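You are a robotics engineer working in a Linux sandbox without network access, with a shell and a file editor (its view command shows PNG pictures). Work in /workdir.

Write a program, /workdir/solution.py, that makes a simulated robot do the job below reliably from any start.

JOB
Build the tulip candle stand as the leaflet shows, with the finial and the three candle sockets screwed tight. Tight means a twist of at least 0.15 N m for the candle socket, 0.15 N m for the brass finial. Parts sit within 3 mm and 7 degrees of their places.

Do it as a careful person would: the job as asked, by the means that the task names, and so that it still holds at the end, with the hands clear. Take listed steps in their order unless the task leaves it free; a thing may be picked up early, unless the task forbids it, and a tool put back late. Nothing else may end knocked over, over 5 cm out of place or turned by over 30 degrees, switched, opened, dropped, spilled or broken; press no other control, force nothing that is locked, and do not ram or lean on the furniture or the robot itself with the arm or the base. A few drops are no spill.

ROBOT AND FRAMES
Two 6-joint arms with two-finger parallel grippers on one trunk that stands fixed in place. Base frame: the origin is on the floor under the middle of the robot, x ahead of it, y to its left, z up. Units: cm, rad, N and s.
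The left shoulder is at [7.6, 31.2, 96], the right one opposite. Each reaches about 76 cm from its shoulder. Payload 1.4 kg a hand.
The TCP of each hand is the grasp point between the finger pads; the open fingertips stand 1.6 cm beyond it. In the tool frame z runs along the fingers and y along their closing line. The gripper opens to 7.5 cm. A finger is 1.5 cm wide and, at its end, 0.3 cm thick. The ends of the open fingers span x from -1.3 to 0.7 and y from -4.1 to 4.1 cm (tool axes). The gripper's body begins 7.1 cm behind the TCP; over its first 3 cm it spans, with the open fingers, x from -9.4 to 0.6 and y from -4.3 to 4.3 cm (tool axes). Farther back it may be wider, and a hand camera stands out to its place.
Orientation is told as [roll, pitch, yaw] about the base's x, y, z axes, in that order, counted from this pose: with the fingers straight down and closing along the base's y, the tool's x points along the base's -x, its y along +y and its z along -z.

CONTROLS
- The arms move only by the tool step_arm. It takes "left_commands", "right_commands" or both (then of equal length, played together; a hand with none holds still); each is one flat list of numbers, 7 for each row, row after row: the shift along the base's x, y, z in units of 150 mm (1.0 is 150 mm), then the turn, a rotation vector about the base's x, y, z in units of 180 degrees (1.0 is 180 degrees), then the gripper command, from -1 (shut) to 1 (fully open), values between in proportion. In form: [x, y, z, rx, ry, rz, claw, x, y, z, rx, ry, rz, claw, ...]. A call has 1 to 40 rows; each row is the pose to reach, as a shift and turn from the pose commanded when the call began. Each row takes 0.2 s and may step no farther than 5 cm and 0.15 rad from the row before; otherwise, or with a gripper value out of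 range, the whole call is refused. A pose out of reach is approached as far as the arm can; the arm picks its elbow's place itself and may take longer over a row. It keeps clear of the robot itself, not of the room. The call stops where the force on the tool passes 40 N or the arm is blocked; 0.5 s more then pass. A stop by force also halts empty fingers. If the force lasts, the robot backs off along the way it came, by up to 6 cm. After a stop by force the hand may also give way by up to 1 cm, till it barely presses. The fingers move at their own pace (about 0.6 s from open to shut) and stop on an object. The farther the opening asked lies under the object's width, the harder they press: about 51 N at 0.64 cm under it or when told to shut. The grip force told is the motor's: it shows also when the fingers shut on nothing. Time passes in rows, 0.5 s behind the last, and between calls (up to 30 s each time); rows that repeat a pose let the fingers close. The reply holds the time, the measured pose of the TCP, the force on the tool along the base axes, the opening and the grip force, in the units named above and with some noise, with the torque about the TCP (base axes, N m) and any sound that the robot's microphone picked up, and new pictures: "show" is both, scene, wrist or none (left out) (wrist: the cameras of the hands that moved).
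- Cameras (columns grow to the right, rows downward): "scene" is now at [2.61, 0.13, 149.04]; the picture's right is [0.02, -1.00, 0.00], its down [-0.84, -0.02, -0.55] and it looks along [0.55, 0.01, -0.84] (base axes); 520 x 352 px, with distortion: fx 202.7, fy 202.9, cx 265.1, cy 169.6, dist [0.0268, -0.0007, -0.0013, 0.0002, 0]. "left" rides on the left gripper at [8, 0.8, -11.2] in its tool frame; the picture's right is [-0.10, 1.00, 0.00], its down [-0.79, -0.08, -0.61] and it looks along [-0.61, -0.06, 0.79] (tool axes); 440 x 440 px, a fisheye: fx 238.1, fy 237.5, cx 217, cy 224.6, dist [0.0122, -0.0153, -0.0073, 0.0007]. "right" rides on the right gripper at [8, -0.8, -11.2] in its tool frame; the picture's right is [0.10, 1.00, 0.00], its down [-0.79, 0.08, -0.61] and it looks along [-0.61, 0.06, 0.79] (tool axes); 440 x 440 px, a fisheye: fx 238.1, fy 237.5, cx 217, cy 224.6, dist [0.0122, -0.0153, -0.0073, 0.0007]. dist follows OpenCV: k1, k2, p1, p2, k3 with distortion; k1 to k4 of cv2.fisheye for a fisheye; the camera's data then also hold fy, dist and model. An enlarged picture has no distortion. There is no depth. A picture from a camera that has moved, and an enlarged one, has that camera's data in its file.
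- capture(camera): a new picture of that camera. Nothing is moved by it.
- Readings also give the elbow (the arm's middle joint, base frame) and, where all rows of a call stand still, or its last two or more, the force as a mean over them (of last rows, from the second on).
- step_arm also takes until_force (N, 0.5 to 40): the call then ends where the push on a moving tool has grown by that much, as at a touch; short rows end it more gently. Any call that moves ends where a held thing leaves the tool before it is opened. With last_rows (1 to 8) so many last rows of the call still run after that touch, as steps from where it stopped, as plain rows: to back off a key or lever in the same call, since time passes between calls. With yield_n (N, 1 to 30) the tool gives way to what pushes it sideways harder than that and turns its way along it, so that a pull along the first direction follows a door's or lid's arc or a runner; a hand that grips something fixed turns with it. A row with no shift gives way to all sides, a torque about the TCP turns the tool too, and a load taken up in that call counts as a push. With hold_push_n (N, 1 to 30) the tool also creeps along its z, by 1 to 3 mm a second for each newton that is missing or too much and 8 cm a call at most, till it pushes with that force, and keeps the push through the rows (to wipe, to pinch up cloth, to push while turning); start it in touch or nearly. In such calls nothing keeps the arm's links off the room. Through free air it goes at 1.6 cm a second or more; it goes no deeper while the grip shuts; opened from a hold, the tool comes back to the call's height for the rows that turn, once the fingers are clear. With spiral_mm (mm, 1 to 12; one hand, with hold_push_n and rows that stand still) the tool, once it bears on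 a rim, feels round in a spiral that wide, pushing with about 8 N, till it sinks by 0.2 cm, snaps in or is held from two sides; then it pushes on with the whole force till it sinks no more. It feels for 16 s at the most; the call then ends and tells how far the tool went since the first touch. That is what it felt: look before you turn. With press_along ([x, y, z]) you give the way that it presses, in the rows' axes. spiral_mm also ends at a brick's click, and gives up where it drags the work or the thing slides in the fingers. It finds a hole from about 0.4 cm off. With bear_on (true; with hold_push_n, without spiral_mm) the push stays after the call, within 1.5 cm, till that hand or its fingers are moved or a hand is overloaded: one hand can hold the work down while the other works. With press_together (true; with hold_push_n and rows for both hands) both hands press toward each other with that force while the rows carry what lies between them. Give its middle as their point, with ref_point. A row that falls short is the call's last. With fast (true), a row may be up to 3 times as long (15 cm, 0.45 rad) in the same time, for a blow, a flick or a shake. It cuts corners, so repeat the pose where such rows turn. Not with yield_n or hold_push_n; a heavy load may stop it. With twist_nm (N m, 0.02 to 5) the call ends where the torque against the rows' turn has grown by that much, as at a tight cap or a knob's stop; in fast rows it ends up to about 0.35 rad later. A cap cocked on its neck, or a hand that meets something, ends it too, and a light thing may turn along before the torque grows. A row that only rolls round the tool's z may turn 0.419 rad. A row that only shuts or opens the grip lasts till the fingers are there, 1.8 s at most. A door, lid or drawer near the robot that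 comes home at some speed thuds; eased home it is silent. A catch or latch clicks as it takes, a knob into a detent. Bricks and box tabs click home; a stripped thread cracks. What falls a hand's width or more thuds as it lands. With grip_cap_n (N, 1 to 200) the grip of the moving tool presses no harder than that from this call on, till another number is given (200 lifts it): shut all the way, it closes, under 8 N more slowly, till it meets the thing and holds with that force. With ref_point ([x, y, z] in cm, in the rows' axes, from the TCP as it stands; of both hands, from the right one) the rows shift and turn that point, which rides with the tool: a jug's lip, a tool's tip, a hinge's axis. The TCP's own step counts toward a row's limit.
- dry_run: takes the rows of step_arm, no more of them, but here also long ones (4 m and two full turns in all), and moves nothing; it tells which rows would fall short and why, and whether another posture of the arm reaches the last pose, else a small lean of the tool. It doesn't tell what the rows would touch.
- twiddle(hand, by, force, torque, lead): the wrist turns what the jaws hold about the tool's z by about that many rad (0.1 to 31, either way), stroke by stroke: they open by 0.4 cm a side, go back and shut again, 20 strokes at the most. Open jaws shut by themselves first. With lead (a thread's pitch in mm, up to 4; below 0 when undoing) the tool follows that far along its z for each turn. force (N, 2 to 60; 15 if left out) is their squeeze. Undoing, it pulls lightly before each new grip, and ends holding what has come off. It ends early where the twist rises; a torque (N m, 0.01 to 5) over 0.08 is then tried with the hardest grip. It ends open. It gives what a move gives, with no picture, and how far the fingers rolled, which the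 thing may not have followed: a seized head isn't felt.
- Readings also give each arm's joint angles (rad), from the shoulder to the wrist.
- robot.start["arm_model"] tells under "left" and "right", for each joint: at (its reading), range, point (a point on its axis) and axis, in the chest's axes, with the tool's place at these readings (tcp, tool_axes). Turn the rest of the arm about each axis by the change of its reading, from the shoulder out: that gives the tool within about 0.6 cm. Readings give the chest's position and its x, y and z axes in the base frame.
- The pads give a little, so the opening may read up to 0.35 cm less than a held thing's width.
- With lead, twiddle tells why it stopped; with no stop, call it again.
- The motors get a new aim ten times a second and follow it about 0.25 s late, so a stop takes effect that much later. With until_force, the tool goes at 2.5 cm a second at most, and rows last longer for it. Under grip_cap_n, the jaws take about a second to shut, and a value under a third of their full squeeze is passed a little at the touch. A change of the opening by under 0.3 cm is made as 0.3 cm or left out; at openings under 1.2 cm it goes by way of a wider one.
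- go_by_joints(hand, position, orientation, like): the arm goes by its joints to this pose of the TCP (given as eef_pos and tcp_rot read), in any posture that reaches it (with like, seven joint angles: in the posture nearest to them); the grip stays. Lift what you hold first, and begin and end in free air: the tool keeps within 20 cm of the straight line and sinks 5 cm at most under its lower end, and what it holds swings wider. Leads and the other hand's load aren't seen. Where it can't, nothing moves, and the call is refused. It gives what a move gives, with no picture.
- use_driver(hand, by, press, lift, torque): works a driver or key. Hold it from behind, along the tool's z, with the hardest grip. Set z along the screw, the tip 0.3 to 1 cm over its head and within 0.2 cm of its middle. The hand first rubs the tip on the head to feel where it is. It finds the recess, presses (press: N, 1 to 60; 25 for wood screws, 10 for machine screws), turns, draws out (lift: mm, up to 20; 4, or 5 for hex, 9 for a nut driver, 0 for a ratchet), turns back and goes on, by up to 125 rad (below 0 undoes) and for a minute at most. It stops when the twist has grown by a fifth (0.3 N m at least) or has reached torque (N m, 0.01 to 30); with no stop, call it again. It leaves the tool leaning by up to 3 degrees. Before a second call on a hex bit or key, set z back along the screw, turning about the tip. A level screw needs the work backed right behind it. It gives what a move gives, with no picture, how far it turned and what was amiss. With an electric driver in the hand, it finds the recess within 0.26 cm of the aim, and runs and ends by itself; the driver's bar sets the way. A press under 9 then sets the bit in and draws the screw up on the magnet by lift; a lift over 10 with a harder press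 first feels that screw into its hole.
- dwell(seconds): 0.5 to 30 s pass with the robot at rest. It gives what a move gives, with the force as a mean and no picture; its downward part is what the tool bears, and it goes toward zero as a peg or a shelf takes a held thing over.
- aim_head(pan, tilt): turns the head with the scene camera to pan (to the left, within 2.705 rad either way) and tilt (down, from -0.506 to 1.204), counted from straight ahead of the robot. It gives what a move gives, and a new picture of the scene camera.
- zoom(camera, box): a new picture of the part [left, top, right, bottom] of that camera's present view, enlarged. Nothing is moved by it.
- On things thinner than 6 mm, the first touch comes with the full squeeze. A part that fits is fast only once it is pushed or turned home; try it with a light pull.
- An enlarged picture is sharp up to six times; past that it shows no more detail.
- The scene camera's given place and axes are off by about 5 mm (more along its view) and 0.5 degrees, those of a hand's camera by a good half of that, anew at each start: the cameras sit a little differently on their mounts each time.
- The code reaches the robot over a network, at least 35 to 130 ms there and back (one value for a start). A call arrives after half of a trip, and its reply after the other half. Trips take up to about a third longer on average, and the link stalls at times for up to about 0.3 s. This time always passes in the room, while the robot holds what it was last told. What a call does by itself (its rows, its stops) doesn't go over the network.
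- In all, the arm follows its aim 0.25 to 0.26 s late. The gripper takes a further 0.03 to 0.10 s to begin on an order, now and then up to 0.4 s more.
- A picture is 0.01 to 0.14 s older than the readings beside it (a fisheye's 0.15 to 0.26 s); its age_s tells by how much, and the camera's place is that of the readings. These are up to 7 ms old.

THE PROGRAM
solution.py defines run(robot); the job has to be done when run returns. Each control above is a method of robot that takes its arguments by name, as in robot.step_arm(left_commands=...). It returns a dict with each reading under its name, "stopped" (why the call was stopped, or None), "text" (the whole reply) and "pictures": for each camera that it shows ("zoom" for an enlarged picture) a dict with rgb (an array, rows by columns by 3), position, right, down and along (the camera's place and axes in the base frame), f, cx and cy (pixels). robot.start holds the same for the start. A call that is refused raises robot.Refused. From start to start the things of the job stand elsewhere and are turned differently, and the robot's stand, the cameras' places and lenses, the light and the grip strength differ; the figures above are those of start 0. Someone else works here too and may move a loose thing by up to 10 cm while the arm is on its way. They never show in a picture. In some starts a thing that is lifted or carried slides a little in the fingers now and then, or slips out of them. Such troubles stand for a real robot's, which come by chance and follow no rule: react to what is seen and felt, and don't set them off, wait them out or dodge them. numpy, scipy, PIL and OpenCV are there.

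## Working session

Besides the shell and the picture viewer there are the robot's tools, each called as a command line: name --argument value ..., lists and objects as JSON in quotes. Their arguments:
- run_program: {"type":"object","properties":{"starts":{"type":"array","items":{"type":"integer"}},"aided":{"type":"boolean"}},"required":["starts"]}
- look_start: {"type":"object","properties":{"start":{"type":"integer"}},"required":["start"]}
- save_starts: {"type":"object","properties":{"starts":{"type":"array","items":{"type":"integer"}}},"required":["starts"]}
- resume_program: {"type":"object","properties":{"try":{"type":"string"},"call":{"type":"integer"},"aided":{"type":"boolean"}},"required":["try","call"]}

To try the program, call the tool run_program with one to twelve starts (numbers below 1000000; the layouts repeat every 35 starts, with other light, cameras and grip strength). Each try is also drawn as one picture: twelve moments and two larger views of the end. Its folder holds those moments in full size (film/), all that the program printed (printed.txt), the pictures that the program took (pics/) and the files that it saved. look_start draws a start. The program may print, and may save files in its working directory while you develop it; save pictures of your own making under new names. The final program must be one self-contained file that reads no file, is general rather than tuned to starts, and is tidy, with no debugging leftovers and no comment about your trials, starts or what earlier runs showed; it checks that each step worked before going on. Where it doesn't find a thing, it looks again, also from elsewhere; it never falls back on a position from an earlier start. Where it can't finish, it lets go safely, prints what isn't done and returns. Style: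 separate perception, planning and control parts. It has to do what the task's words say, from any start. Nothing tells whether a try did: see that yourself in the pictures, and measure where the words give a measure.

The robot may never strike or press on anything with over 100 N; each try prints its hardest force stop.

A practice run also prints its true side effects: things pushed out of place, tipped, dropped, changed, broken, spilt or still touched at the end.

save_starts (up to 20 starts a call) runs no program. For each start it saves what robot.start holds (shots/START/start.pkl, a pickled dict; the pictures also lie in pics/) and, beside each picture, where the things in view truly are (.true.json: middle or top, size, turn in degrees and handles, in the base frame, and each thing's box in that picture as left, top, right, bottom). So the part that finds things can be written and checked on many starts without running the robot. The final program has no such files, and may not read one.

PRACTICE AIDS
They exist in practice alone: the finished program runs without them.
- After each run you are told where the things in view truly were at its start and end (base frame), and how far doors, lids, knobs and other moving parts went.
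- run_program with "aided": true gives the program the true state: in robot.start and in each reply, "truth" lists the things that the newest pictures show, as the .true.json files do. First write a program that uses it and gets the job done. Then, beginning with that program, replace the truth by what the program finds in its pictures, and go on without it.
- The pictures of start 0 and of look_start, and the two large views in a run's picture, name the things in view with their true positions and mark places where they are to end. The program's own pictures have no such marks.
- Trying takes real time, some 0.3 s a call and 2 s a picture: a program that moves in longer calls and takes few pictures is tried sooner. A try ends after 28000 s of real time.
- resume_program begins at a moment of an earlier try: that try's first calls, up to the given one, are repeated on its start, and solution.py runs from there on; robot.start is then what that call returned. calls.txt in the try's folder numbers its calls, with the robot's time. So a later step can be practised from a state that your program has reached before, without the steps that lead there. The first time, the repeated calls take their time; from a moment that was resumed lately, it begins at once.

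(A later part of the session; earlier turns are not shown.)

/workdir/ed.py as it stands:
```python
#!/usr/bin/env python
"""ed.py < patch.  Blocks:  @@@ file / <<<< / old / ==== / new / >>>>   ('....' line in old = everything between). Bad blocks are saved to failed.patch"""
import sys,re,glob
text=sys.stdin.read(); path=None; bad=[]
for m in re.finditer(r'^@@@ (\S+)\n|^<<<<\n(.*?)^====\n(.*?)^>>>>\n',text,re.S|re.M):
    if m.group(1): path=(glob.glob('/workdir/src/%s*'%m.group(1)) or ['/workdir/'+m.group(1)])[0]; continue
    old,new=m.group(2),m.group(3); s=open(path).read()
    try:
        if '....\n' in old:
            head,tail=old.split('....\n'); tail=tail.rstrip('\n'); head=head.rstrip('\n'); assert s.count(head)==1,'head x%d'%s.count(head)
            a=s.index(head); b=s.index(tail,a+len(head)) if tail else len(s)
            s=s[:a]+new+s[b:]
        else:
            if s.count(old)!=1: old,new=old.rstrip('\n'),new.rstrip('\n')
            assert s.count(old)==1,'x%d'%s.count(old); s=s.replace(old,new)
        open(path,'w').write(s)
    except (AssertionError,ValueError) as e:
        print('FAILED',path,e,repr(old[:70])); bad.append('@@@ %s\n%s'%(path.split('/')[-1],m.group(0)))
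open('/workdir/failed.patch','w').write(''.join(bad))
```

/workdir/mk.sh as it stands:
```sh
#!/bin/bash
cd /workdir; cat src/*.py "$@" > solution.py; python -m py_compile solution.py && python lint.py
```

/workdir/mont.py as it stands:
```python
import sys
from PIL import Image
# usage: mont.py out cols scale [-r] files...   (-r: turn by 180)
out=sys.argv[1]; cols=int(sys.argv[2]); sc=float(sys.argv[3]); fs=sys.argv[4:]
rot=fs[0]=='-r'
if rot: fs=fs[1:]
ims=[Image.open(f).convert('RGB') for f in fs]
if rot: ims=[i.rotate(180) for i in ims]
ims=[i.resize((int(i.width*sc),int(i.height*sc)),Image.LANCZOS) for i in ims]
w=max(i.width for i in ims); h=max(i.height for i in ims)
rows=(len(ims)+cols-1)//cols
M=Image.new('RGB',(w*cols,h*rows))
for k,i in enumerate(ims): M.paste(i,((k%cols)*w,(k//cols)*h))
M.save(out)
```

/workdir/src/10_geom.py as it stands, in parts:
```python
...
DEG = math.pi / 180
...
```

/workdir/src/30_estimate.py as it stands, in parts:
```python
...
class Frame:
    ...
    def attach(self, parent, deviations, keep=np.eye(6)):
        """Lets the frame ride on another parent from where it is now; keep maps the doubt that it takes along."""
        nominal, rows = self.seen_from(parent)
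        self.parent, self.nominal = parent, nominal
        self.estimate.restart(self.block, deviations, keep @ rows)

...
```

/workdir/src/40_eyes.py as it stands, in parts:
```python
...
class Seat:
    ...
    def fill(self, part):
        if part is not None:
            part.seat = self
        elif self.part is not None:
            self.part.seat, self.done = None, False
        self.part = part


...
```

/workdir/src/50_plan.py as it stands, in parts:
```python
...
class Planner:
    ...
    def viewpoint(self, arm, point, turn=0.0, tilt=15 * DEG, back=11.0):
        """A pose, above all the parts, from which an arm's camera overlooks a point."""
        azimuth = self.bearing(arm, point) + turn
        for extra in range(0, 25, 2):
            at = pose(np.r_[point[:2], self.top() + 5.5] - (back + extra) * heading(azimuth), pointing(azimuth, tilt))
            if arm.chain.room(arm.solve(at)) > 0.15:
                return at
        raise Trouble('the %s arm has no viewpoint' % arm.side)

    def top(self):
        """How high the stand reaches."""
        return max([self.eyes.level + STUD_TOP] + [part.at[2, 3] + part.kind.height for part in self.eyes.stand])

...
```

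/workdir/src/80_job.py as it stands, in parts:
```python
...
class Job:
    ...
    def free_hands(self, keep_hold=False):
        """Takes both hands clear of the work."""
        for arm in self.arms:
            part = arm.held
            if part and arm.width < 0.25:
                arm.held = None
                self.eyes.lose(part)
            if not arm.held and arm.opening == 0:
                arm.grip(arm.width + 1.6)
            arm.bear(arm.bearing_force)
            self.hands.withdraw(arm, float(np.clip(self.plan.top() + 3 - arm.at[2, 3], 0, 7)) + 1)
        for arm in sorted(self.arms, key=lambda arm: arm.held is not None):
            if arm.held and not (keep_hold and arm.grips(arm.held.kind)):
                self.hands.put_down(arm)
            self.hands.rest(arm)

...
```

```bash
cd /workdir; ./ed.py <<'EOF'
@@@ 80
<<<<
                seat.fill(None)
====
>>>>
@@@ 70
<<<<
        part.attach(arm, np.r_[0.05, 0.3, 0.05, np.array([2, 1, 2]) * DEG])
====
        if part.seat:
            part.seat.fill(None)
        part.attach(arm, np.r_[0.05, 0.3, 0.05, np.array([2, 1, 2]) * DEG])
>>>>
EOF
sed -i 's/def top(self)/def summit(self)/; s/self\.top()/self.summit()/g; s/plan\.top()/plan.summit()/g' src/*.py; ./mk.sh dev.py
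```

```text
unused globals ['COUNT', 'JOB', 'REC', 'os', 'things', 'time']
unused members ['colour', 'np', 'persistent_id', 'truth']
unknown attrs ['as_euler', 'as_matrix', 'as_rotvec', 'equations', 'from_euler', 'from_matrix', 'fromarray']
long lines 17
```

run_program --starts '[0,2,7,8]' --aided true

```text
start 0: the program ran to its end; ended at 1660 s after 685 calls; force stops 0; side effects: none; picture: runs/015_start0/film.png
truly, at the start (base frame, cm): candle stand foot middle [48.1, 2.4, 81.9], turned -118.0 degrees; wax pan middle [37.9, -23.6, 75.1], turned -93.0 degrees; short candle middle [36.4, 26.8, 77.7], turned -92.0 degrees; red tulip glass middle [37.4, -32.8, 79.1], turned -93.0 degrees; brass branch middle [53.9, 35.2, 77.0], turned -92.0 degrees; brass branch middle [45.4, 35.6, 77.0], turned -92.0 degrees; wax pan middle [46.5, -24.0, 75.1], turned -93.0 degrees; short candle middle [45.0, 26.5, 77.7], turned -92.0 degrees; red tulip glass middle [54.6, -33.7, 79.1], turned -93.0 degrees; red tulip glass middle [46.0, -33.3, 79.1], turned -93.0 degrees; wax pan middle [55.1, -24.4, 75.1], turned -93.0 degrees; short candle middle [53.6, 26.2, 77.7], turned -92.0 degrees; brass branch middle [36.8, 35.9, 77.0], turned -92.0 degrees; locking disc middle [47.7, 19.9, 75.1], turned -92.0 degrees; candle socket middle [38.3, -15.9, 75.9], turned -93.0 degrees; candle socket middle [46.9, -16.3, 75.9], turned -93.0 degrees
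truly, at the end (base frame, cm): candle stand foot middle [40.3, -3.4, 81.9], turned -112.0 degrees; wax pan middle [47.9, -6.7, 88.6], turned -67.0 degrees; short candle middle [36.4, 26.8, 77.7], turned -92.0 degrees; red tulip glass middle [37.4, -32.8, 79.1], turned -93.0 degrees; brass branch middle [39.6, 1.8, 86.9], turned 96.0 degrees; brass branch middle [36.1, -6.6, 86.9], turned -142.0 degrees; wax pan middle [39.2, 5.0, 88.6], turned -32.0 degrees; short candle middle [45.0, 26.5, 77.7], turned -92.0 degrees; red tulip glass middle [54.6, -33.7, 79.1], turned -93.0 degrees; red tulip glass middle [46.0, -33.3, 79.1], turned -93.0 degrees; wax pan middle [33.7, -8.6, 88.6], turned -53.0 degrees; short candle middle [53.6, 26.2, 77.7], turned -92.0 degrees; brass branch middle [45.0, -5.5, 86.9], turned -25.0 degrees; locking disc middle [40.1, -3.3, 88.1], turned 170.0 degrees; candle socket middle [39.6, -23.1, 75.9], turned -128.0 degrees; candle socket middle [47.8, -6.8, 89.6], turned -99.0 degrees
0.71/448 d1.7; candle 0.47/183,0.46/183,0.00/0 d0.5; candle 0.44/173,0.47/178,0.00/0 d0.2
    survey lost [] foot [40.4 -3.3 73.8]
Trouble: the candle socket cannot be set down as it is held
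  #107 survey: foot 0.53/352 d0.1; branch 0.60/60 d0.1; branch 0.34/82 d0.0; branch 0.59/59 d0.0; pan 0.74/320 d0.0
  #108 survey: glass 0.00/0,0.00/0,0.74/448 d2.4; glass 0.00/0,0.00/0,0.72/418 d1.0; glass 0.00/0,0.00/0,0.70/449 d0.9; socket 0.64/201,0.00/0,0.68/201 d0.9; candle 0.46/183,0.47/183,0.00/0 d0.5
    survey lost [] foot [40.4 -3.4 73.8]
    choose_fetch right at [ 39.7 -23.3  74.4] tilt 30 az 10
  #109 pick>approach: right 0.80/146 d0.0; glass 0.71/31 d1.9; glass 0.82/148 d1.5; socket 0.76/170 d1.4
  #110 pick>approach: right 0.69/135 d0.0; socket 0.73/163 d0.5
  #111 pick: right 0.55/109 d0.0; socket 0.63/138 d0.9
Trouble: the candle socket cannot be set down as it is held
  #112 survey: foot 0.53/353 d0.0; branch 0.60/60 d0.1; branch 0.36/82 d0.0; branch 0.60/59 d0.0; pan 0.74/320 d0.0
  #113 survey: glass 0.00/0,0.00/0,0.74/448 d2.2; glass 0.00/0,0.00/0,0.72/418 d0.9; glass 0.00/0,0.00/0,0.71/449 d1.0; candle 0.47/183,0.46/183,0.00/0 d0.5; candle 0.43/173,0.48/178,0.00/0 d0.3
    survey lost [] foot [40.4 -3.4 73.8]
Trouble: the candle socket cannot be set down as it is held
  #114 survey: foot 0.53/355 d0.0; branch 0.59/60 d0.1; branch 0.34/82 d0.0; branch 0.61/59 d0.0; pan 0.74/319 d0.0
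  #115 survey: glass 0.00/0,0.00/0,0.73/448 d2.4; glass 0.00/0,0.00/0,0.73/418 d2.6; glass 0.00/0,0.00/0,0.71/449 d0.9; socket 0.67/201,0.00/0,0.68/201 d0.5; candle 0.47/183,0.47/183,0.00/0 d0.5
    survey lost [] foot [40.4 -3.4 73.8]
    choose_fetch right at [ 39.7 -23.2  74.4] tilt 30 az 10
  #116 pick>approach: right 0.79/148 d0.0; glass 0.77/20 d1.5; glass 0.82/125 d1.0; socket 0.74/170 d1.3
  #117 pick>approach: right 0.70/133 d0.0; socket 0.74/163 d0.7
  #118 pick: right 0.52/111 d0.0; socket 0.59/144 d0.6
Trouble: the candle socket cannot be set down as it is held
  #119 survey: foot 0.54/356 d0.0; branch 0.60/60 d0.0; branch 0.35/82 d0.0; branch 0.62/59 d0.0; pan 0.74/319 d0.0
  #120 survey: glass 0.00/0,0.00/0,0.73/449 d2.2; glass 0.00/0,0.00/0,0.72/418 d2.6; glass 0.00/0,0.00/0,0.71/449 d0.9; candle 0.47/183,0.47/183,0.00/0 d0.5; candle 0.43/173,0.47/178,0.00/0 d0.2
    survey lost [] foot [40.4 -3.4 73.9]
Trouble: the candle socket cannot be set down as it is held
Giving up: no attempt worked
Not done: 1 x candle socket, 3 x candle, 3 x glass
clock 1660.3

start 2: the program ran to its end; ended at 1191 s after 543 calls; force stops 0; side effects: none; picture: runs/015_start2/film.png
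truly, at the start (base frame, cm): candle stand foot middle [55.0, -0.5, 81.9], turned -97.0 degrees; wax pan middle [40.6, -26.4, 75.1], turned -90.0 degrees; short candle middle [41.7, 22.5, 77.7], turned -89.0 degrees; red tulip glass middle [40.6, -35.7, 79.1], turned -90.0 degrees; brass branch middle [58.7, 31.8, 77.0], turned -89.0 degrees; brass branch middle [50.1, 31.7, 77.0], turned -89.0 degrees; wax pan middle [49.2, -26.4, 75.1], turned -90.0 degrees; short candle middle [50.2, 22.6, 77.7], turned -89.0 degrees; red tulip glass middle [57.8, -35.6, 79.1], turned -90.0 degrees; red tulip glass middle [49.2, -35.7, 79.1], turned -90.0 degrees; wax pan middle [57.8, -26.3, 75.1], turned -90.0 degrees; short candle middle [58.8, 22.8, 77.7], turned -89.0 degrees; brass branch middle [41.5, 31.6, 77.0], turned -89.0 degrees; locking disc middle [53.3, 16.2, 75.1], turned -89.0 degrees; candle socket middle [40.5, -18.7, 75.9], turned -90.0 degrees; candle socket middle [49.1, -18.7, 75.9], turned -90.0 degrees
truly, at the end (base frame, cm): candle stand foot middle [44.4, -4.9, 81.9], turned -119.0 degrees; wax pan middle [44.5, 3.3, 88.6], turned -67.0 degrees; short candle middle [41.7, 22.5, 77.7], turned -89.0 degrees; red tulip glass middle [40.6, -35.7, 79.1], turned -90.0 degrees; brass branch middle [45.1, 0.2, 86.9], turned 102.0 degrees; brass branch middle [39.9, -7.6, 86.9], turned -149.0 degrees; wax pan middle [51.8, -8.9, 88.6], turned -83.0 degrees; short candle middle [50.3, 22.6, 77.7], turned -89.0 degrees; red tulip glass middle [57.8, -35.6, 79.1], turned -90.0 degrees; red tulip glass middle [49.2, -35.7, 79.1], turned -90.0 degrees; wax pan middle [37.1, -9.2, 88.6], turned -60.0 degrees; short candle middle [58.9, 22.8, 77.7], turned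 -89.0 degrees; brass branch middle [49.0, -7.4, 86.9], turned -28.0 degrees; locking disc middle [44.3, -5.0, 88.1], turned 161.0 degrees; candle socket middle [42.1, -28.0, 75.9], turned -83.0 degrees; candle socket middle [49.1, -18.7, 75.9], turned -90.0 degrees
 the measured one]
Trouble: the right arm stopped: stopped in row 10 (right hand): the held thing left the tool; the commanded pose is now the measured one
  #86 survey: foot 0.56/357 d1.2; branch 0.35/97 d1.3; branch 0.41/87 d1.0; branch 0.52/96 d1.3; pan 0.59/365 d0.6
  #87 survey: glass 0.00/0,0.00/0,0.71/451 d2.1; glass 0.00/0,0.00/0,0.72/447 d1.4; glass 0.00/0,0.00/0,0.69/451 d2.2; socket 0.69/194,0.00/0,0.69/194 d0.6; socket 0.62/203,0.00/0,0.65/203 d0.7
    survey lost [] foot [42.9 -5.1 74. ]
    choose_fetch right at [ 38.9 -19.   74.6] tilt 30 az 20
  #88 pick>approach: right 0.70/148 d0.0; foot 0.69/513 d1.2; socket 0.75/169 d1.5; socket 0.60/115 d2.2
  #89 pick>approach: right 0.66/132 d0.0; socket 0.73/162 d0.5
    clasp w 2.79 sq 25
  #90 pick: right 0.57/108 d0.0; socket 0.61/138 d0.8
Trouble: the candle socket cannot be set down as it is held
  #91 survey: foot 0.56/358 d0.1; branch 0.32/97 d0.2; branch 0.42/87 d0.1; branch 0.52/96 d0.1; pan 0.60/364 d0.2
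  #92 survey: glass 0.00/0,0.00/0,0.72/447 d1.2; glass 0.00/0,0.00/0,0.71/450 d2.1; glass 0.00/0,0.00/0,0.69/451 d2.2; socket 0.69/194,0.00/0,0.69/194 d0.6; socket 0.68/198,0.00/0,0.70/198 d1.2
    survey lost [] foot [42.9 -5.1 74. ]
Trouble: the candle socket cannot be set down as it is held
  #93 survey: foot 0.56/358 d0.0; branch 0.34/97 d0.1; branch 0.41/87 d0.0; branch 0.52/96 d0.0; pan 0.60/364 d0.0
  #94 survey: glass 0.00/0,0.00/0,0.72/447 d1.6; glass 0.00/0,0.00/0,0.71/450 d2.2; glass 0.00/0,0.00/0,0.69/451 d2.3; socket 0.69/194,0.00/0,0.69/194 d0.6; socket 0.67/198,0.00/0,0.70/198 d1.2
    survey lost [] foot [42.9 -5.1 74. ]
    choose_fetch right at [ 40.7 -28.6  74.6] tilt 30 az -20
  #95 pick>approach: right 0.76/148 d0.0; glass 0.74/153 d5.1; glass 0.83/152 d3.8; socket 0.70/168 d3.2
  #96 pick>approach: right 0.68/135 d0.0; socket 0.72/162 d0.6
    clasp w 2.86 sq 25
  #97 pick: right 0.54/110 d0.0; socket 0.62/138 d1.0
Trouble: the candle socket cannot be set down as it is held
  #98 survey: foot 0.56/358 d0.0; branch 0.34/97 d0.0; branch 0.43/87 d0.0; branch 0.52/96 d0.0; pan 0.60/364 d0.0
  #99 survey: glass 0.00/0,0.00/0,0.72/447 d1.7; glass 0.00/0,0.00/0,0.71/450 d2.1; glass 0.00/0,0.00/0,0.69/451 d2.2; socket 0.69/194,0.00/0,0.70/194 d0.6; socket 0.67/198,0.00/0,0.71/198 d1.2
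    survey lost [] foot [42.9 -5.1 74. ]
Trouble: the candle socket cannot be set down as it is held
Giving up: no attempt worked
Not done: 3 x candle socket, 3 x candle, 3 x glass
clock 1191.4

start 7: the program ran to its end; ended at 576 s after 219 calls; force stops 0; side effects: none; picture: runs/015_start7/film.png
truly, at the start (base frame, cm): candle stand foot middle [41.4, -2.8, 81.9], turned -90.0 degrees; wax pan middle [26.8, -30.3, 75.1], turned -86.0 degrees; short candle middle [26.9, 23.6, 77.7], turned -85.0 degrees; red tulip glass middle [27.4, -39.6, 79.1], turned -86.0 degrees; brass branch middle [43.3, 34.0, 77.0], turned -85.0 degrees; brass branch middle [34.7, 33.3, 77.0], turned -85.0 degrees; wax pan middle [35.4, -29.7, 75.1], turned -86.0 degrees; short candle middle [35.5, 24.3, 77.7], turned -85.0 degrees; red tulip glass middle [44.5, -38.5, 79.1], turned -86.0 degrees; red tulip glass middle [36.0, -39.0, 79.1], turned -86.0 degrees; wax pan middle [43.9, -29.2, 75.1], turned -86.0 degrees; short candle middle [44.0, 25.0, 77.7], turned -85.0 degrees; brass branch middle [26.2, 32.6, 77.0], turned -85.0 degrees; locking disc middle [39.0, 18.1, 75.1], turned -85.0 degrees; candle socket middle [26.3, -22.6, 75.9], turned -86.0 degrees; candle socket middle [34.9, -22.1, 75.9], turned -86.0 degrees
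truly, at the end (base frame, cm): candle stand foot middle [29.8, -3.3, 81.9], turned -138.0 degrees; wax pan middle [26.8, -30.3, 75.1], turned -86.0 degrees; short candle middle [26.9, 23.6, 77.7], turned -85.0 degrees; red tulip glass middle [27.4, -39.6, 79.1], turned -86.0 degrees; brass branch middle [24.6, -4.3, 86.9], turned -169.0 degrees; brass branch middle [32.5, 33.2, 75.4], turned -64.0 degrees; wax pan middle [35.4, -29.7, 75.1], turned -86.0 degrees; short candle middle [35.5, 24.3, 77.7], turned -85.0 degrees; red tulip glass middle [44.5, -38.5, 79.1], turned -86.0 degrees; red tulip glass middle [36.0, -39.0, 79.1], turned -86.0 degrees; wax pan middle [43.9, -29.2, 75.1], turned -86.0 degrees; short candle middle [44.0, 25.0, 77.7], turned -85.0 degrees; brass branch middle [33.2, -7.1, 86.9], turned -47.0 degrees; locking disc middle [39.0, 18.0, 75.1], turned -85.0 degrees; candle socket middle [26.3, -22.6, 75.9], turned -86.0 degrees; candle socket middle [34.9, -22.1, 75.9], turned -86.0 degrees
 d2.7; branch 0.38/219,0.00/0,0.41/164 d4.1; pan 0.73/244,0.00/0,0.73/373 d2.2
    survey lost [] foot [29.5 -3.8 73.8]
    choose_fetch right at [ 67.3 -13.8  73.8] tilt 45 az 80
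  #37 pick>approach: right 0.68/123 d0.1; branch 0.15/304 d44.2
Trouble: the branch is not where it was
  #38 survey: foot 0.62/519 d0.3; branch 0.64/246 d0.3; branch 0.63/233 d0.3
  #39 survey: glass 0.00/0,0.00/0,0.72/445 d0.2; glass 0.00/0,0.00/0,0.72/449 d0.8; glass 0.00/0,0.00/0,0.75/443 d2.5; branch 0.30/207,0.00/0,0.29/154 d1.5; pan 0.66/137,0.00/0,0.70/373 d1.1
    survey lost [branch] foot [29.5 -3.8 73.8]
  #40 need: branch 0.27/241 d18.1
  #41 need: branch 0.28/243 d6.4
  #42 need: branch 0.27/259 d41.0
  #43 need: branch 0.25/269 d7.6
Trouble: no branch is to be seen
  #44 survey: foot 0.62/519 d0.2; branch 0.65/246 d0.2; branch 0.63/233 d0.2
  #45 survey: glass 0.00/0,0.00/0,0.73/445 d0.2; glass 0.00/0,0.00/0,0.72/449 d0.9; glass 0.00/0,0.00/0,0.75/443 d2.6; branch 0.30/208,0.00/0,0.28/155 d1.6; pan 0.66/137,0.00/0,0.70/373 d1.1
    survey lost [branch] foot [29.5 -3.8 73.8]
  #46 need: branch 0.28/250 d9.2
  #47 need: branch 0.29/219 d5.3
  #48 need: branch 0.31/260 d41.6
  #49 need: branch 0.28/311 d10.9
Trouble: no branch is to be seen
  #50 survey: foot 0.62/520 d0.2; branch 0.65/246 d0.2; branch 0.64/233 d0.2
  #51 survey: glass 0.00/0,0.00/0,0.73/445 d0.2; glass 0.00/0,0.00/0,0.71/449 d0.9; glass 0.00/0,0.00/0,0.75/443 d2.7; branch 0.30/206,0.00/0,0.29/154 d1.5; pan 0.73/244,0.00/0,0.73/373 d2.3
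    survey lost [branch] foot [29.5 -3.8 73.8]
  #52 need: branch 0.30/246 d3.5
  #53 need: branch 0.36/242 d6.7
    choose_fetch right at [34.6  1.1 73.8] tilt 20 az -50
  #54 pick>approach: right 0.80/143 d0.1; foot 0.48/265 d17.7; branch 0.05/288 d21.3
Trouble: the branch is not where it was
  #55 survey: foot 0.62/520 d0.1; branch 0.65/246 d0.1; branch 0.63/233 d0.1
  #56 survey: glass 0.00/0,0.00/0,0.72/445 d0.2; glass 0.00/0,0.00/0,0.72/448 d0.9; glass 0.00/0,0.00/0,0.75/442 d2.6; branch 0.31/207,0.00/0,0.27/154 d1.5; pan 0.73/244,0.00/0,0.73/373 d2.3
    survey lost [branch] foot [29.6 -3.8 73.8]
  #57 need: branch 0.30/245 d1.5
  #58 need: branch 0.43/260 d18.2
    choose_fetch left at [60.7  4.5 73.8] tilt 35 az 20
  #59 pick>approach: left 0.75/139 d0.0; branch 0.15/119 d41.9
Trouble: the branch is not where it was
Giving up: no attempt worked
Not done: 1 x branch, 1 x locking disc, 1 x finial, 3 x wax pan, 3 x candle socket, 3 x candle, 3 x glass
clock 575.9

start 8: the program ran to its end; ended at 778 s after 354 calls; force stops 0; side effects: none; picture: runs/015_start8/film.png
truly, at the start (base frame, cm): candle stand foot middle [52.0, 0.2, 81.9], turned -63.0 degrees; wax pan middle [41.5, -26.6, 75.1], turned -90.0 degrees; short candle middle [43.3, 25.6, 77.7], turned -90.0 degrees; red tulip glass middle [41.5, -35.9, 79.1], turned -90.0 degrees; brass branch middle [60.5, 34.7, 77.0], turned -90.0 degrees; brass branch middle [51.9, 34.7, 77.0], turned -90.0 degrees; wax pan middle [50.1, -26.6, 75.1], turned -90.0 degrees; short candle middle [51.9, 25.6, 77.7], turned -90.0 degrees; red tulip glass middle [58.7, -35.9, 79.1], turned -90.0 degrees; red tulip glass middle [50.1, -35.9, 79.1], turned -90.0 degrees; wax pan middle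 [58.7, -26.6, 75.1], turned -90.0 degrees; short candle middle [60.5, 25.7, 77.7], turned -90.0 degrees; brass branch middle [43.3, 34.7, 77.0], turned -90.0 degrees; locking disc middle [54.9, 19.2, 75.1], turned -90.0 degrees; candle socket middle [41.6, -18.9, 75.9], turned -90.0 degrees; candle socket middle [50.2, -18.9, 75.9], turned -90.0 degrees
truly, at the end (base frame, cm): candle stand foot middle [43.8, -1.9, 81.9], turned -110.0 degrees; wax pan middle [41.5, -26.6, 75.1], turned -90.0 degrees; short candle middle [43.3, 25.7, 77.7], turned -90.0 degrees; red tulip glass middle [41.5, -35.9, 79.1], turned -90.0 degrees; brass branch middle [44.1, 10.1, 74.8], turned -30.0 degrees; brass branch middle [39.6, -5.2, 86.9], turned -141.0 degrees; wax pan middle [50.1, -26.6, 75.1], turned -90.0 degrees; short candle middle [51.9, 25.7, 77.7], turned -90.0 degrees; red tulip glass middle [58.7, -35.9, 79.1], turned -90.0 degrees; red tulip glass middle [50.1, -35.9, 79.1], turned -90.0 degrees; wax pan middle [58.7, -26.6, 75.1], turned -90.0 degrees; short candle middle [60.5, 25.7, 77.7], turned -90.0 degrees; brass branch middle [48.6, -3.7, 86.9], turned -20.0 degrees; locking disc middle [54.9, 19.2, 75.1], turned -90.0 degrees; candle socket middle [41.6, -18.9, 75.9], turned -90.0 degrees; candle socket middle [50.2, -18.9, 75.9], turned -90.0 degrees
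4  0.1  0. ]
  #58 lower: left 0.55/103,0.17/43 d0.0; branch 0.49/71,0.40/127 d1.0; foot 0.62/229,0.63/391 d0.7; branch 0.23/60,0.61/56 d0.6; branch 0.47/45,0.55/134 d0.7
    inspect miss [-0.2 -3.3  2.  -0.2  0.8  0. ] sd [0.3 0.2 0.1]
  #59 check_seated: left 0.64/155,0.53/71 d0.0; foot 0.64/322,0.63/429 d1.1; branch 0.13/199,0.19/227 d0.5; branch 0.39/204,0.64/78 d1.1; branch 0.61/46,0.49/134 d1.1
    inspect miss [-0.5  0.4 -1.  -0.5  1.1  1.5] sd [0.4 0.3 0.2]
  #60 check_seated retry: left 0.64/155,0.53/71 d0.0; foot 0.64/322,0.63/429 d1.1; branch 0.13/199,0.19/227 d0.5; branch 0.39/204,0.64/78 d1.1; branch 0.61/46,0.49/134 d1.1
Trouble: the branch is not to be seen on its place
Trouble: the left arm has no free way
  #61 survey: foot 0.56/511 d1.3; branch 0.56/241 d1.2; branch 0.61/231 d1.3
  #62 survey: glass 0.00/0,0.00/0,0.72/450 d0.3; glass 0.00/0,0.00/0,0.72/443 d2.0; glass 0.00/0,0.00/0,0.72/449 d1.1; branch 0.32/261,0.00/0,0.32/223 d1.0; pan 0.66/212,0.00/0,0.69/372 d2.2
    survey lost [branch] foot [44.6 -3.2 74. ]
  #63 need: branch 0.26/280 d28.3
  #64 need: branch 0.28/228 d7.9
  #65 need: branch 0.24/270 d2.2
  #66 need: branch 0.33/261 d21.0
    choose_fetch left at [43.2 10.2 74. ] tilt 30 az -110
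  #67 pick>approach: left 0.78/146 d0.0; foot 0.57/603 d8.7; branch 0.14/308 d6.7
Trouble: the branch is not where it was
  #68 survey: foot 0.56/511 d0.2; branch 0.56/241 d0.2; branch 0.61/231 d0.2
  #69 survey: glass 0.00/0,0.00/0,0.72/450 d0.3; glass 0.00/0,0.00/0,0.72/443 d2.0; glass 0.00/0,0.00/0,0.72/448 d1.1; branch 0.32/261,0.00/0,0.32/223 d1.0; pan 0.67/270,0.00/0,0.64/372 d2.2
    survey lost [branch] foot [44.6 -3.2 74. ]
  #70 need: branch 0.33/250 d143.5
    choose_fetch left at [71.7 -2.  74. ] tilt 45 az -20
  #71 pick>approach: left 0.78/147 d0.0; branch 0.16/300 d57.7
Trouble: the branch is not where it was
  #72 survey: foot 0.56/511 d0.2; branch 0.56/241 d0.2; branch 0.61/231 d0.2
  #73 survey: glass 0.00/0,0.00/0,0.72/450 d0.3; glass 0.00/0,0.00/0,0.72/448 d1.1; glass 0.00/0,0.00/0,0.72/443 d1.9; branch 0.32/261,0.00/0,0.32/223 d0.9; pan 0.66/212,0.00/0,0.69/373 d2.2
    survey lost [branch] foot [44.6 -3.2 74. ]
  #74 need: branch 0.32/271 d59.2
  #75 need: branch 0.23/275 d10.8
  #76 need: branch 0.32/246 d2.4
  #77 need: branch 0.30/283 d3.2
Trouble: no branch is to be seen
Giving up: no attempt worked
Not done: 1 x branch, 1 x locking disc, 1 x finial, 3 x wax pan, 3 x candle socket, 3 x candle, 3 x glass
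clock 777.5
```

```bash
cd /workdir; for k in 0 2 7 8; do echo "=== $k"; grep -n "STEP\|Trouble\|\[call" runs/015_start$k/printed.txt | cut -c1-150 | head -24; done
```

```text
=== 0
1:STEP look_round clock 0 
4:STEP calibrate clock 0 
9:STEP calibrate clock 40 
14:STEP place_foot clock 59 
21:STEP branch1 clock 0 [42.1 -4.  84.3]
39:STEP branch2 clock 0 [39.  -4.4 84.3]
57:STEP branch3 clock 0 [40.1 -1.4 84.3]
75:STEP disc1 clock 0 [40.4 -3.1 87.4]
93:STEP finial1 clock 0 [40.4 -3.  88.5]
141:STEP pan1 clock 0 [48.2 -6.1 87.9]
159:STEP pan2 clock 0 [39.3  5.6 87.9]
162:Trouble: the wax pan is not where it was
182:STEP pan3 clock 0 [33.8 -8.4 87.9]
199:STEP socket1 clock 0 [48.2 -6.4 88.1]
234:STEP socket2 clock 0 [39.2  4.9 88.1]
268:STEP socket3 clock 0 [33.7 -8.5 88.1]
273:Trouble: the candle socket cannot be set down as it is held
277:Trouble: the candle socket cannot be set down as it is held
285:Trouble: the candle socket cannot be set down as it is held
289:Trouble: the candle socket cannot be set down as it is held
297:Trouble: the candle socket cannot be set down as it is held
301:Trouble: the candle socket cannot be set down as it is held
=== 2
1:STEP look_round clock 0 
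4:STEP calibrate clock 0 
9:STEP calibrate clock 40 
14:STEP place_foot clock 60 
21:STEP branch1 clock 0 [44.6 -5.6 84.2]
39:STEP branch2 clock 0 [41.6 -5.9 84.3]
57:STEP branch3 clock 0 [43.1 -3.  84.4]
90:STEP disc1 clock 0 [43.1 -4.8 87.4]
108:STEP finial1 clock 0 [43.1 -4.7 88.5]
158:STEP pan1 clock 0 [43.   3.4 87.9]
175:STEP pan2 clock 0 [50.5 -9.3 88. ]
192:STEP pan3 clock 0 [35.8 -9.5 88. ]
209:STEP socket1 clock 0 [43.2  3.2 88.3]
215:Trouble: the candle socket cannot be set down as it is held
216:   [call 476 stopped: stopped in row 10 (right hand): the held thing left the tool; the commanded pose is now the measured one]
217:Trouble: the right arm stopped: stopped in row 10 (right hand): the held thing left the tool; the commanded pose is now the measured one
226:Trouble: the candle socket cannot be set down as it is held
230:Trouble: the candle socket cannot be set down as it is held
239:Trouble: the candle socket cannot be set down as it is held
243:Trouble: the candle socket cannot be set down as it is held
=== 7
1:STEP look_round clock 0 
4:STEP calibrate clock 0 
9:STEP calibrate clock 39 
14:STEP place_foot clock 57 
21:STEP branch1 clock 0 [30.4 -5.1 84.3]
39:STEP branch2 clock 0 [27.4 -4.2 84.3]
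45:   [call 80 stopped: stopped in row 14 (left hand): the held thing left the tool; the commanded pose is now the measured one]
46:Trouble: the right arm stopped: stopped in row 14 (left hand): the held thing left the tool; the commanded pose is now the measured one
67:STEP branch3 clock 0 [30.1 -2.1 84.3]
72:Trouble: the branch is not where it was
78:Trouble: the branch is not where it was
86:Trouble: no branch is to be seen
94:Trouble: no branch is to be seen
102:Trouble: the branch is not where it was
110:Trouble: the branch is not where it was
=== 8
1:STEP look_round clock 0 
4:STEP calibrate clock 0 
9:STEP calibrate clock 40 
14:STEP place_foot clock 59 
21:STEP branch1 clock 0 [45.9 -3.5 84.4]
39:STEP branch2 clock 0 [43.1 -4.2 84.5]
57:STEP branch3 clock 0 [44.3 -1.3 84.4]
97:Trouble: the branch does not go on its place
138:Trouble: the branch is not to be seen on its place
139:Trouble: the left arm has no free way
149:Trouble: the branch is not where it was
156:Trouble: the branch is not where it was
164:Trouble: no branch is to be seen
```

```bash
cd /workdir; sed -n '/STEP branch3/,/survey lost/p' runs/015_start7/printed.txt | cut -c1-200 | head -30; echo; sed -n '/STEP branch3/,/survey lost/p' runs/015_start8/printed.txt | cut -c1-200 | head -50
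```

```text
STEP branch3 clock 0 [30.1 -2.1 84.3]
  #32 need: branch 0.31/269 d10.8
  #33 need: branch 0.37/265 d16.1
    choose_fetch left at [67.4  8.8 73.8] tilt 45 az 20
  #34 pick>approach: left 0.75/124 d0.0; branch 0.24/273 d27.8
Trouble: the branch is not where it was
  #35 survey: foot 0.61/519 d0.4; branch 0.64/246 d0.4; branch 0.62/233 d0.4
  #36 survey: glass 0.00/0,0.00/0,0.73/445 d0.2; glass 0.00/0,0.00/0,0.72/449 d0.8; glass 0.00/0,0.00/0,0.75/443 d2.7; branch 0.38/219,0.00/0,0.41/164 d4.1; pan 0.73/244,0.00/0,0.73/373 d2.2
    survey lost [] foot [29.5 -3.8 73.8]

STEP branch3 clock 0 [44.3 -1.3 84.4]
    choose_fetch left at [62.6 36.6 74.5] tilt 35 az 59
  #27 pick>approach: left 0.72/136 d0.0; branch 0.61/243 d5.4; candle 0.62/127 d6.5
  #28 pick>approach: left 0.66/166 d0.0; branch 0.64/180 d0.9; candle 0.74/78 d0.9
    clasp w 1.71 sq 200
  #29 pick: left 0.56/149 d0.0; branch 0.55/236 d2.7; candle 0.91/27 d2.5
  #30 line_up: left 0.54/114,0.66/44 d0.0; branch 0.44/242,0.61/247 d3.4; foot 0.58/465,0.66/421 d4.4; branch 0.41/49,0.61/91 d3.5; branch 0.57/217,0.54/129 d3.2
    inspect miss [ 4.5 -1.5 52.7 -2.  -4.4 -0.2] sd [0.2 0.2 0.2]
  #31 line_up>poise: left 0.45/76,0.00/0 d0.1; branch 0.33/241,0.59/181 d0.6; foot 0.58/329,0.63/383 d1.3; branch 0.64/72,0.62/59 d1.1; branch 0.60/90,0.58/125 d1.2
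    inspect miss [-1.2 -1.4 21.2 -0.2 -0.   0. ] sd [0.1 0.1 0.1]
    align [ 0.4  0.6 23.7 -0.3 -0.2  0.2]
    align [-0.2  0.  20.4 -0.4 -0.1  0.2]
  #32 lower: left 0.44/80,0.00/0 d0.0; branch 0.25/197,0.28/163 d6.0; foot 0.59/332,0.65/380 d0.6; branch 0.65/113,0.60/59 d0.6; branch 0.61/88,0.57/122 d0.6
    inspect miss [-3.2 -0.8 17.7  1.4  4.9 -0.1] sd [0.2 0.1 0.2]
  #33 lower retry: left 0.45/81,0.00/0 d0.0; branch 0.35/188,0.52/180 d9.6; foot 0.58/329,0.66/376 d0.6; branch 0.66/112,0.60/59 d0.6; branch 0.61/87,0.58/122 d0.6
  #34 lower>poise: left 0.49/83,0.00/1 d0.0; branch 0.38/189,0.50/165 d0.5; foot 0.59/313,0.64/378 d1.6; branch 0.58/145,0.60/59 d1.4; branch 0.59/90,0.55/121 d1.5
    inspect miss [-0.1 -1.2 25.1  0.1  0.7 -0.3] sd [0.2 0.1 0.1]
    align [-0.3 -0.  22.5 -0.5 -0.8  0.2]
    align [-1.5 -1.3 19.1 -0.8 -0.6  0.2]
  #35 lower: left 0.48/92,0.41/9 d0.0; branch 0.30/157,0.33/159 d6.6; foot 0.59/301,0.62/376 d1.0; branch 0.60/171,0.60/58 d0.9; branch 0.54/92,0.58/119 d0.9
    inspect miss [-5.4 -4.  17.5  0.9  4.6 -0. ] sd [0.2 0.2 0.2]
  #36 lower retry: left 0.48/91,0.50/9 d0.0; branch 0.44/142,0.45/173 d10.1; foot 0.59/306,0.62/377 d1.0; branch 0.60/171,0.60/58 d0.9; branch 0.54/92,0.58/119 d0.9
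  #37 lower>poise: left 0.52/91,0.46/8 d0.0; branch 0.44/147,0.44/180 d0.4; foot 0.57/321,0.61/382 d1.1; branch 0.71/156,0.58/59 d1.1; branch 0.56/89,0.60/119 d1.1
    inspect miss [-0.7 -1.6 22.1 -0.2  0.3 -0. ] sd [0.2 0.1 0.1]
    align [ 0.1  0.2 23.7 -0.   0.1 -0.1]
    align [ 0.2  0.1 17.4 -0.2  0.3  0.3]
    align [-1.2 -1.4 11.  -0.6  0.5  0.2]
  #38 lower: left 0.57/104,0.44/16 d0.0; branch 0.28/134,0.27/108 d1.6; foot 0.61/284,0.62/392 d0.7; branch 0.67/151,0.56/56 d0.6; branch 0.50/61,0.60/119 d0.6
    inspect miss [-1.5 -6.   0.  -1.3  0.2  0.3] sd [0.2 0.2 0.2]
  #39 lower retry: left 0.57/107,0.51/16 d0.0; branch 0.48/105,0.45/146 d11.4; foot 0.60/310,0.62/386 d0.7; branch 0.67/151,0.56/56 d0.6; branch 0.52/61,0.60/119 d0.6
  #40 lower>poise: left 0.54/103,0.47/12 d0.0; branch 0.46/107,0.37/166 d0.6; foot 0.57/302,0.63/379 d1.9; branch 0.77/123,0.57/59 d1.6; branch 0.51/84,0.60/119 d1.7
    inspect miss [-0.9  0.5 23.5 -0.1 -0.1 -0.4] sd [0.2 0.2 0.1]
    align [ 0.2 -0.2 22.8 -0.2 -0.6  0.2]
    align [ 0.5 -1.1 12.9 -0.4 -0.9  0.2]
    align [-0.7 -1.3  7.4 -0.4 -0.7 -0. ]
  #41 lower: left 0.54/114,0.42/31 d0.0; branch 0.56/103,0.50/131 d1.4; foot 0.58/248,0.62/384 d1.7; branch 0.74/101,0.56/57 d1.5; branch 0.54/53,0.61/118 d1.5
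    inspect miss [-3.  -3.4  1.3 -0.2  0.6 -0.2] sd [0.2 0.2 0.1]
  #42 lower>poise: left 0.54/105,0.38/14 d0.0; branch 0.54/101,0.44/168 d0.9; foot 0.57/298,0.62/370 d1.4; branch 0.76/124,0.59/59 d1.2; branch 0.56/80,0.61/118 d1.3
    inspect miss [-2.8 -0.  23.2  0.   0.6 -0.4] sd [0.2 0.2 0.1]
    align [ 0.7 -0.4 22.2 -0.4 -0.   0.1]
Trouble: the branch does not go on its place
  #43 survey: foot 0.56/511 d1.7; branch 0.56/241 d1.7; branch 0.62/231 d1.8
  #44 survey: glass 0.00/0,0.00/0,0.72/450 d0.5; glass 0.00/0,0.00/0,0.72/444 d2.2; glass 0.00/0,0.00/0,0.72/449 d1.3; pan 0.67/272,0.00/0,0.64/372 d2.2; pan 0.66/212,0.00/0,0.69/372 d2.1
    survey lost [] foot [44.6 -3.2 74. ]
```

```bash
cd /workdir/runs/015_start8; python ../../mont.py /workdir/v/a.png 2 0.85 f031.jpg f033.jpg f037.jpg f039.jpg f041.jpg f059.jpg; sed -n '100,137p' printed.txt | grep -v "^  #" | cut -c1-100 | tr '\n' ';' | sed 's/  */ /g'; echo; sed -n '39,52p' ../015_start7/printed.txt | cut -c1-170
```

```text
 survey lost [] foot [44.6 -3.2 74. ]; inspect miss [ 2.3 -2.7 59.4 -1.7 -2.8 0.5] sd [0.2 0.2 0.2]; inspect miss [ 2.8 -4.4 25. -0.2 -0.6 0.2] sd [0.2 0.2 0.1]; align [-0.1 -0.2 22. 0.9 0.3 -0.1]; align [-0.4 -0.4 19.6 0.9 0.3 0.2]; inspect miss [-2.9 -3.9 5.5 2.5 3.8 0.3] sd [0.2 0.2 0.2]; inspect miss [-0.9 -3.1 25.5 -0.7 -0.3 -0.3] sd [0.2 0.2 0.1]; align [-0.4 0.2 22.2 0. -0.4 0.4]; align [-0.1 0.6 17.4 -0. -0.5 0.4]; align [-0.1 -0.2 11.7 -0.2 -0.4 0.4]; inspect miss [-1.3 -5.1 0.6 -0.7 0.4 0.4] sd [0.3 0.2 0.2]; inspect miss [-0.8 0.6 22.7 0.2 -0.1 -0.6] sd [0.2 0.2 0.1]; align [-0.4 -0. 23.9 -0.4 -0.5 -0.1]; align [-0.3 -0.7 18. -0.5 -0.4 -0.1]; align [-0.4 -0.6 9.9 -0.6 -0.3 -0.1]; inspect miss [-3.2 -2.7 3. -1. 0.5 -0.1] sd [0.3 0.2 0.1]; inspect miss [ 0.6 0.1 22. -0.2 -1.2 -0.1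] sd [0.3 0.2 0.1]; align [ 0.2 -0.3 24.6 -0.2 -0.1 0. ]; align [ 0.2 -0. 16.5 -0.4 -0. -0. ]; align [-0.4 -0.6 9.9 -0.4 0.1 0. ]; inspect miss [-0.2 -3.3 2. -0.2 0.8 0. ] sd [0.3 0.2 0.1]; inspect miss [-0.5 0.4 -1. -0.5 1.1 1.5] sd [0.4 0.3 0.2];
STEP branch2 clock 0 [27.4 -4.2 84.3]
    choose_fetch left at [35.3 36.3 74.4] tilt 30 az 10
  #20 pick>approach: left 0.74/143 d0.0; branch 0.65/255 d6.8; branch 0.72/260 d6.4; candle 0.70/81 d7.2
  #21 pick>approach: left 0.71/164 d0.0; branch 0.58/173 d0.7; branch 0.66/262 d0.4; candle 0.69/30 d0.4
    clasp w 1.69 sq 200
  #22 pick: left 0.63/144 d0.0; branch 0.56/286 d0.4; branch 0.60/162 d0.6
   [call 80 stopped: stopped in row 14 (left hand): the held thing left the tool; the commanded pose is now the measured one]
Trouble: the right arm stopped: stopped in row 14 (left hand): the held thing left the tool; the commanded pose is now the measured one
  #23 survey: foot 0.60/552 d3.5; branch 0.65/245 d3.9
  #24 survey: glass 0.00/0,0.00/0,0.72/449 d0.9; glass 0.00/0,0.00/0,0.75/443 d2.7; glass 0.00/0,0.00/0,0.73/445 d1.2; branch 0.00/0,0.60/253,0.00/0 d1.6; branch 0.30/234
    survey lost [branch] foot [29.6 -3.8 73.8]
    choose_fetch left at [43.9 36.7 74.4] tilt 30 az 10
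  #25 pick>approach: left 0.77/152 d0.0; branch 0.72/261 d0.8; candle 0.66/90 d0.5
  #26 pick>approach: left 0.72/162 d0.0; branch 0.69/262 d0.4; candle 0.73/27 d0.2
```

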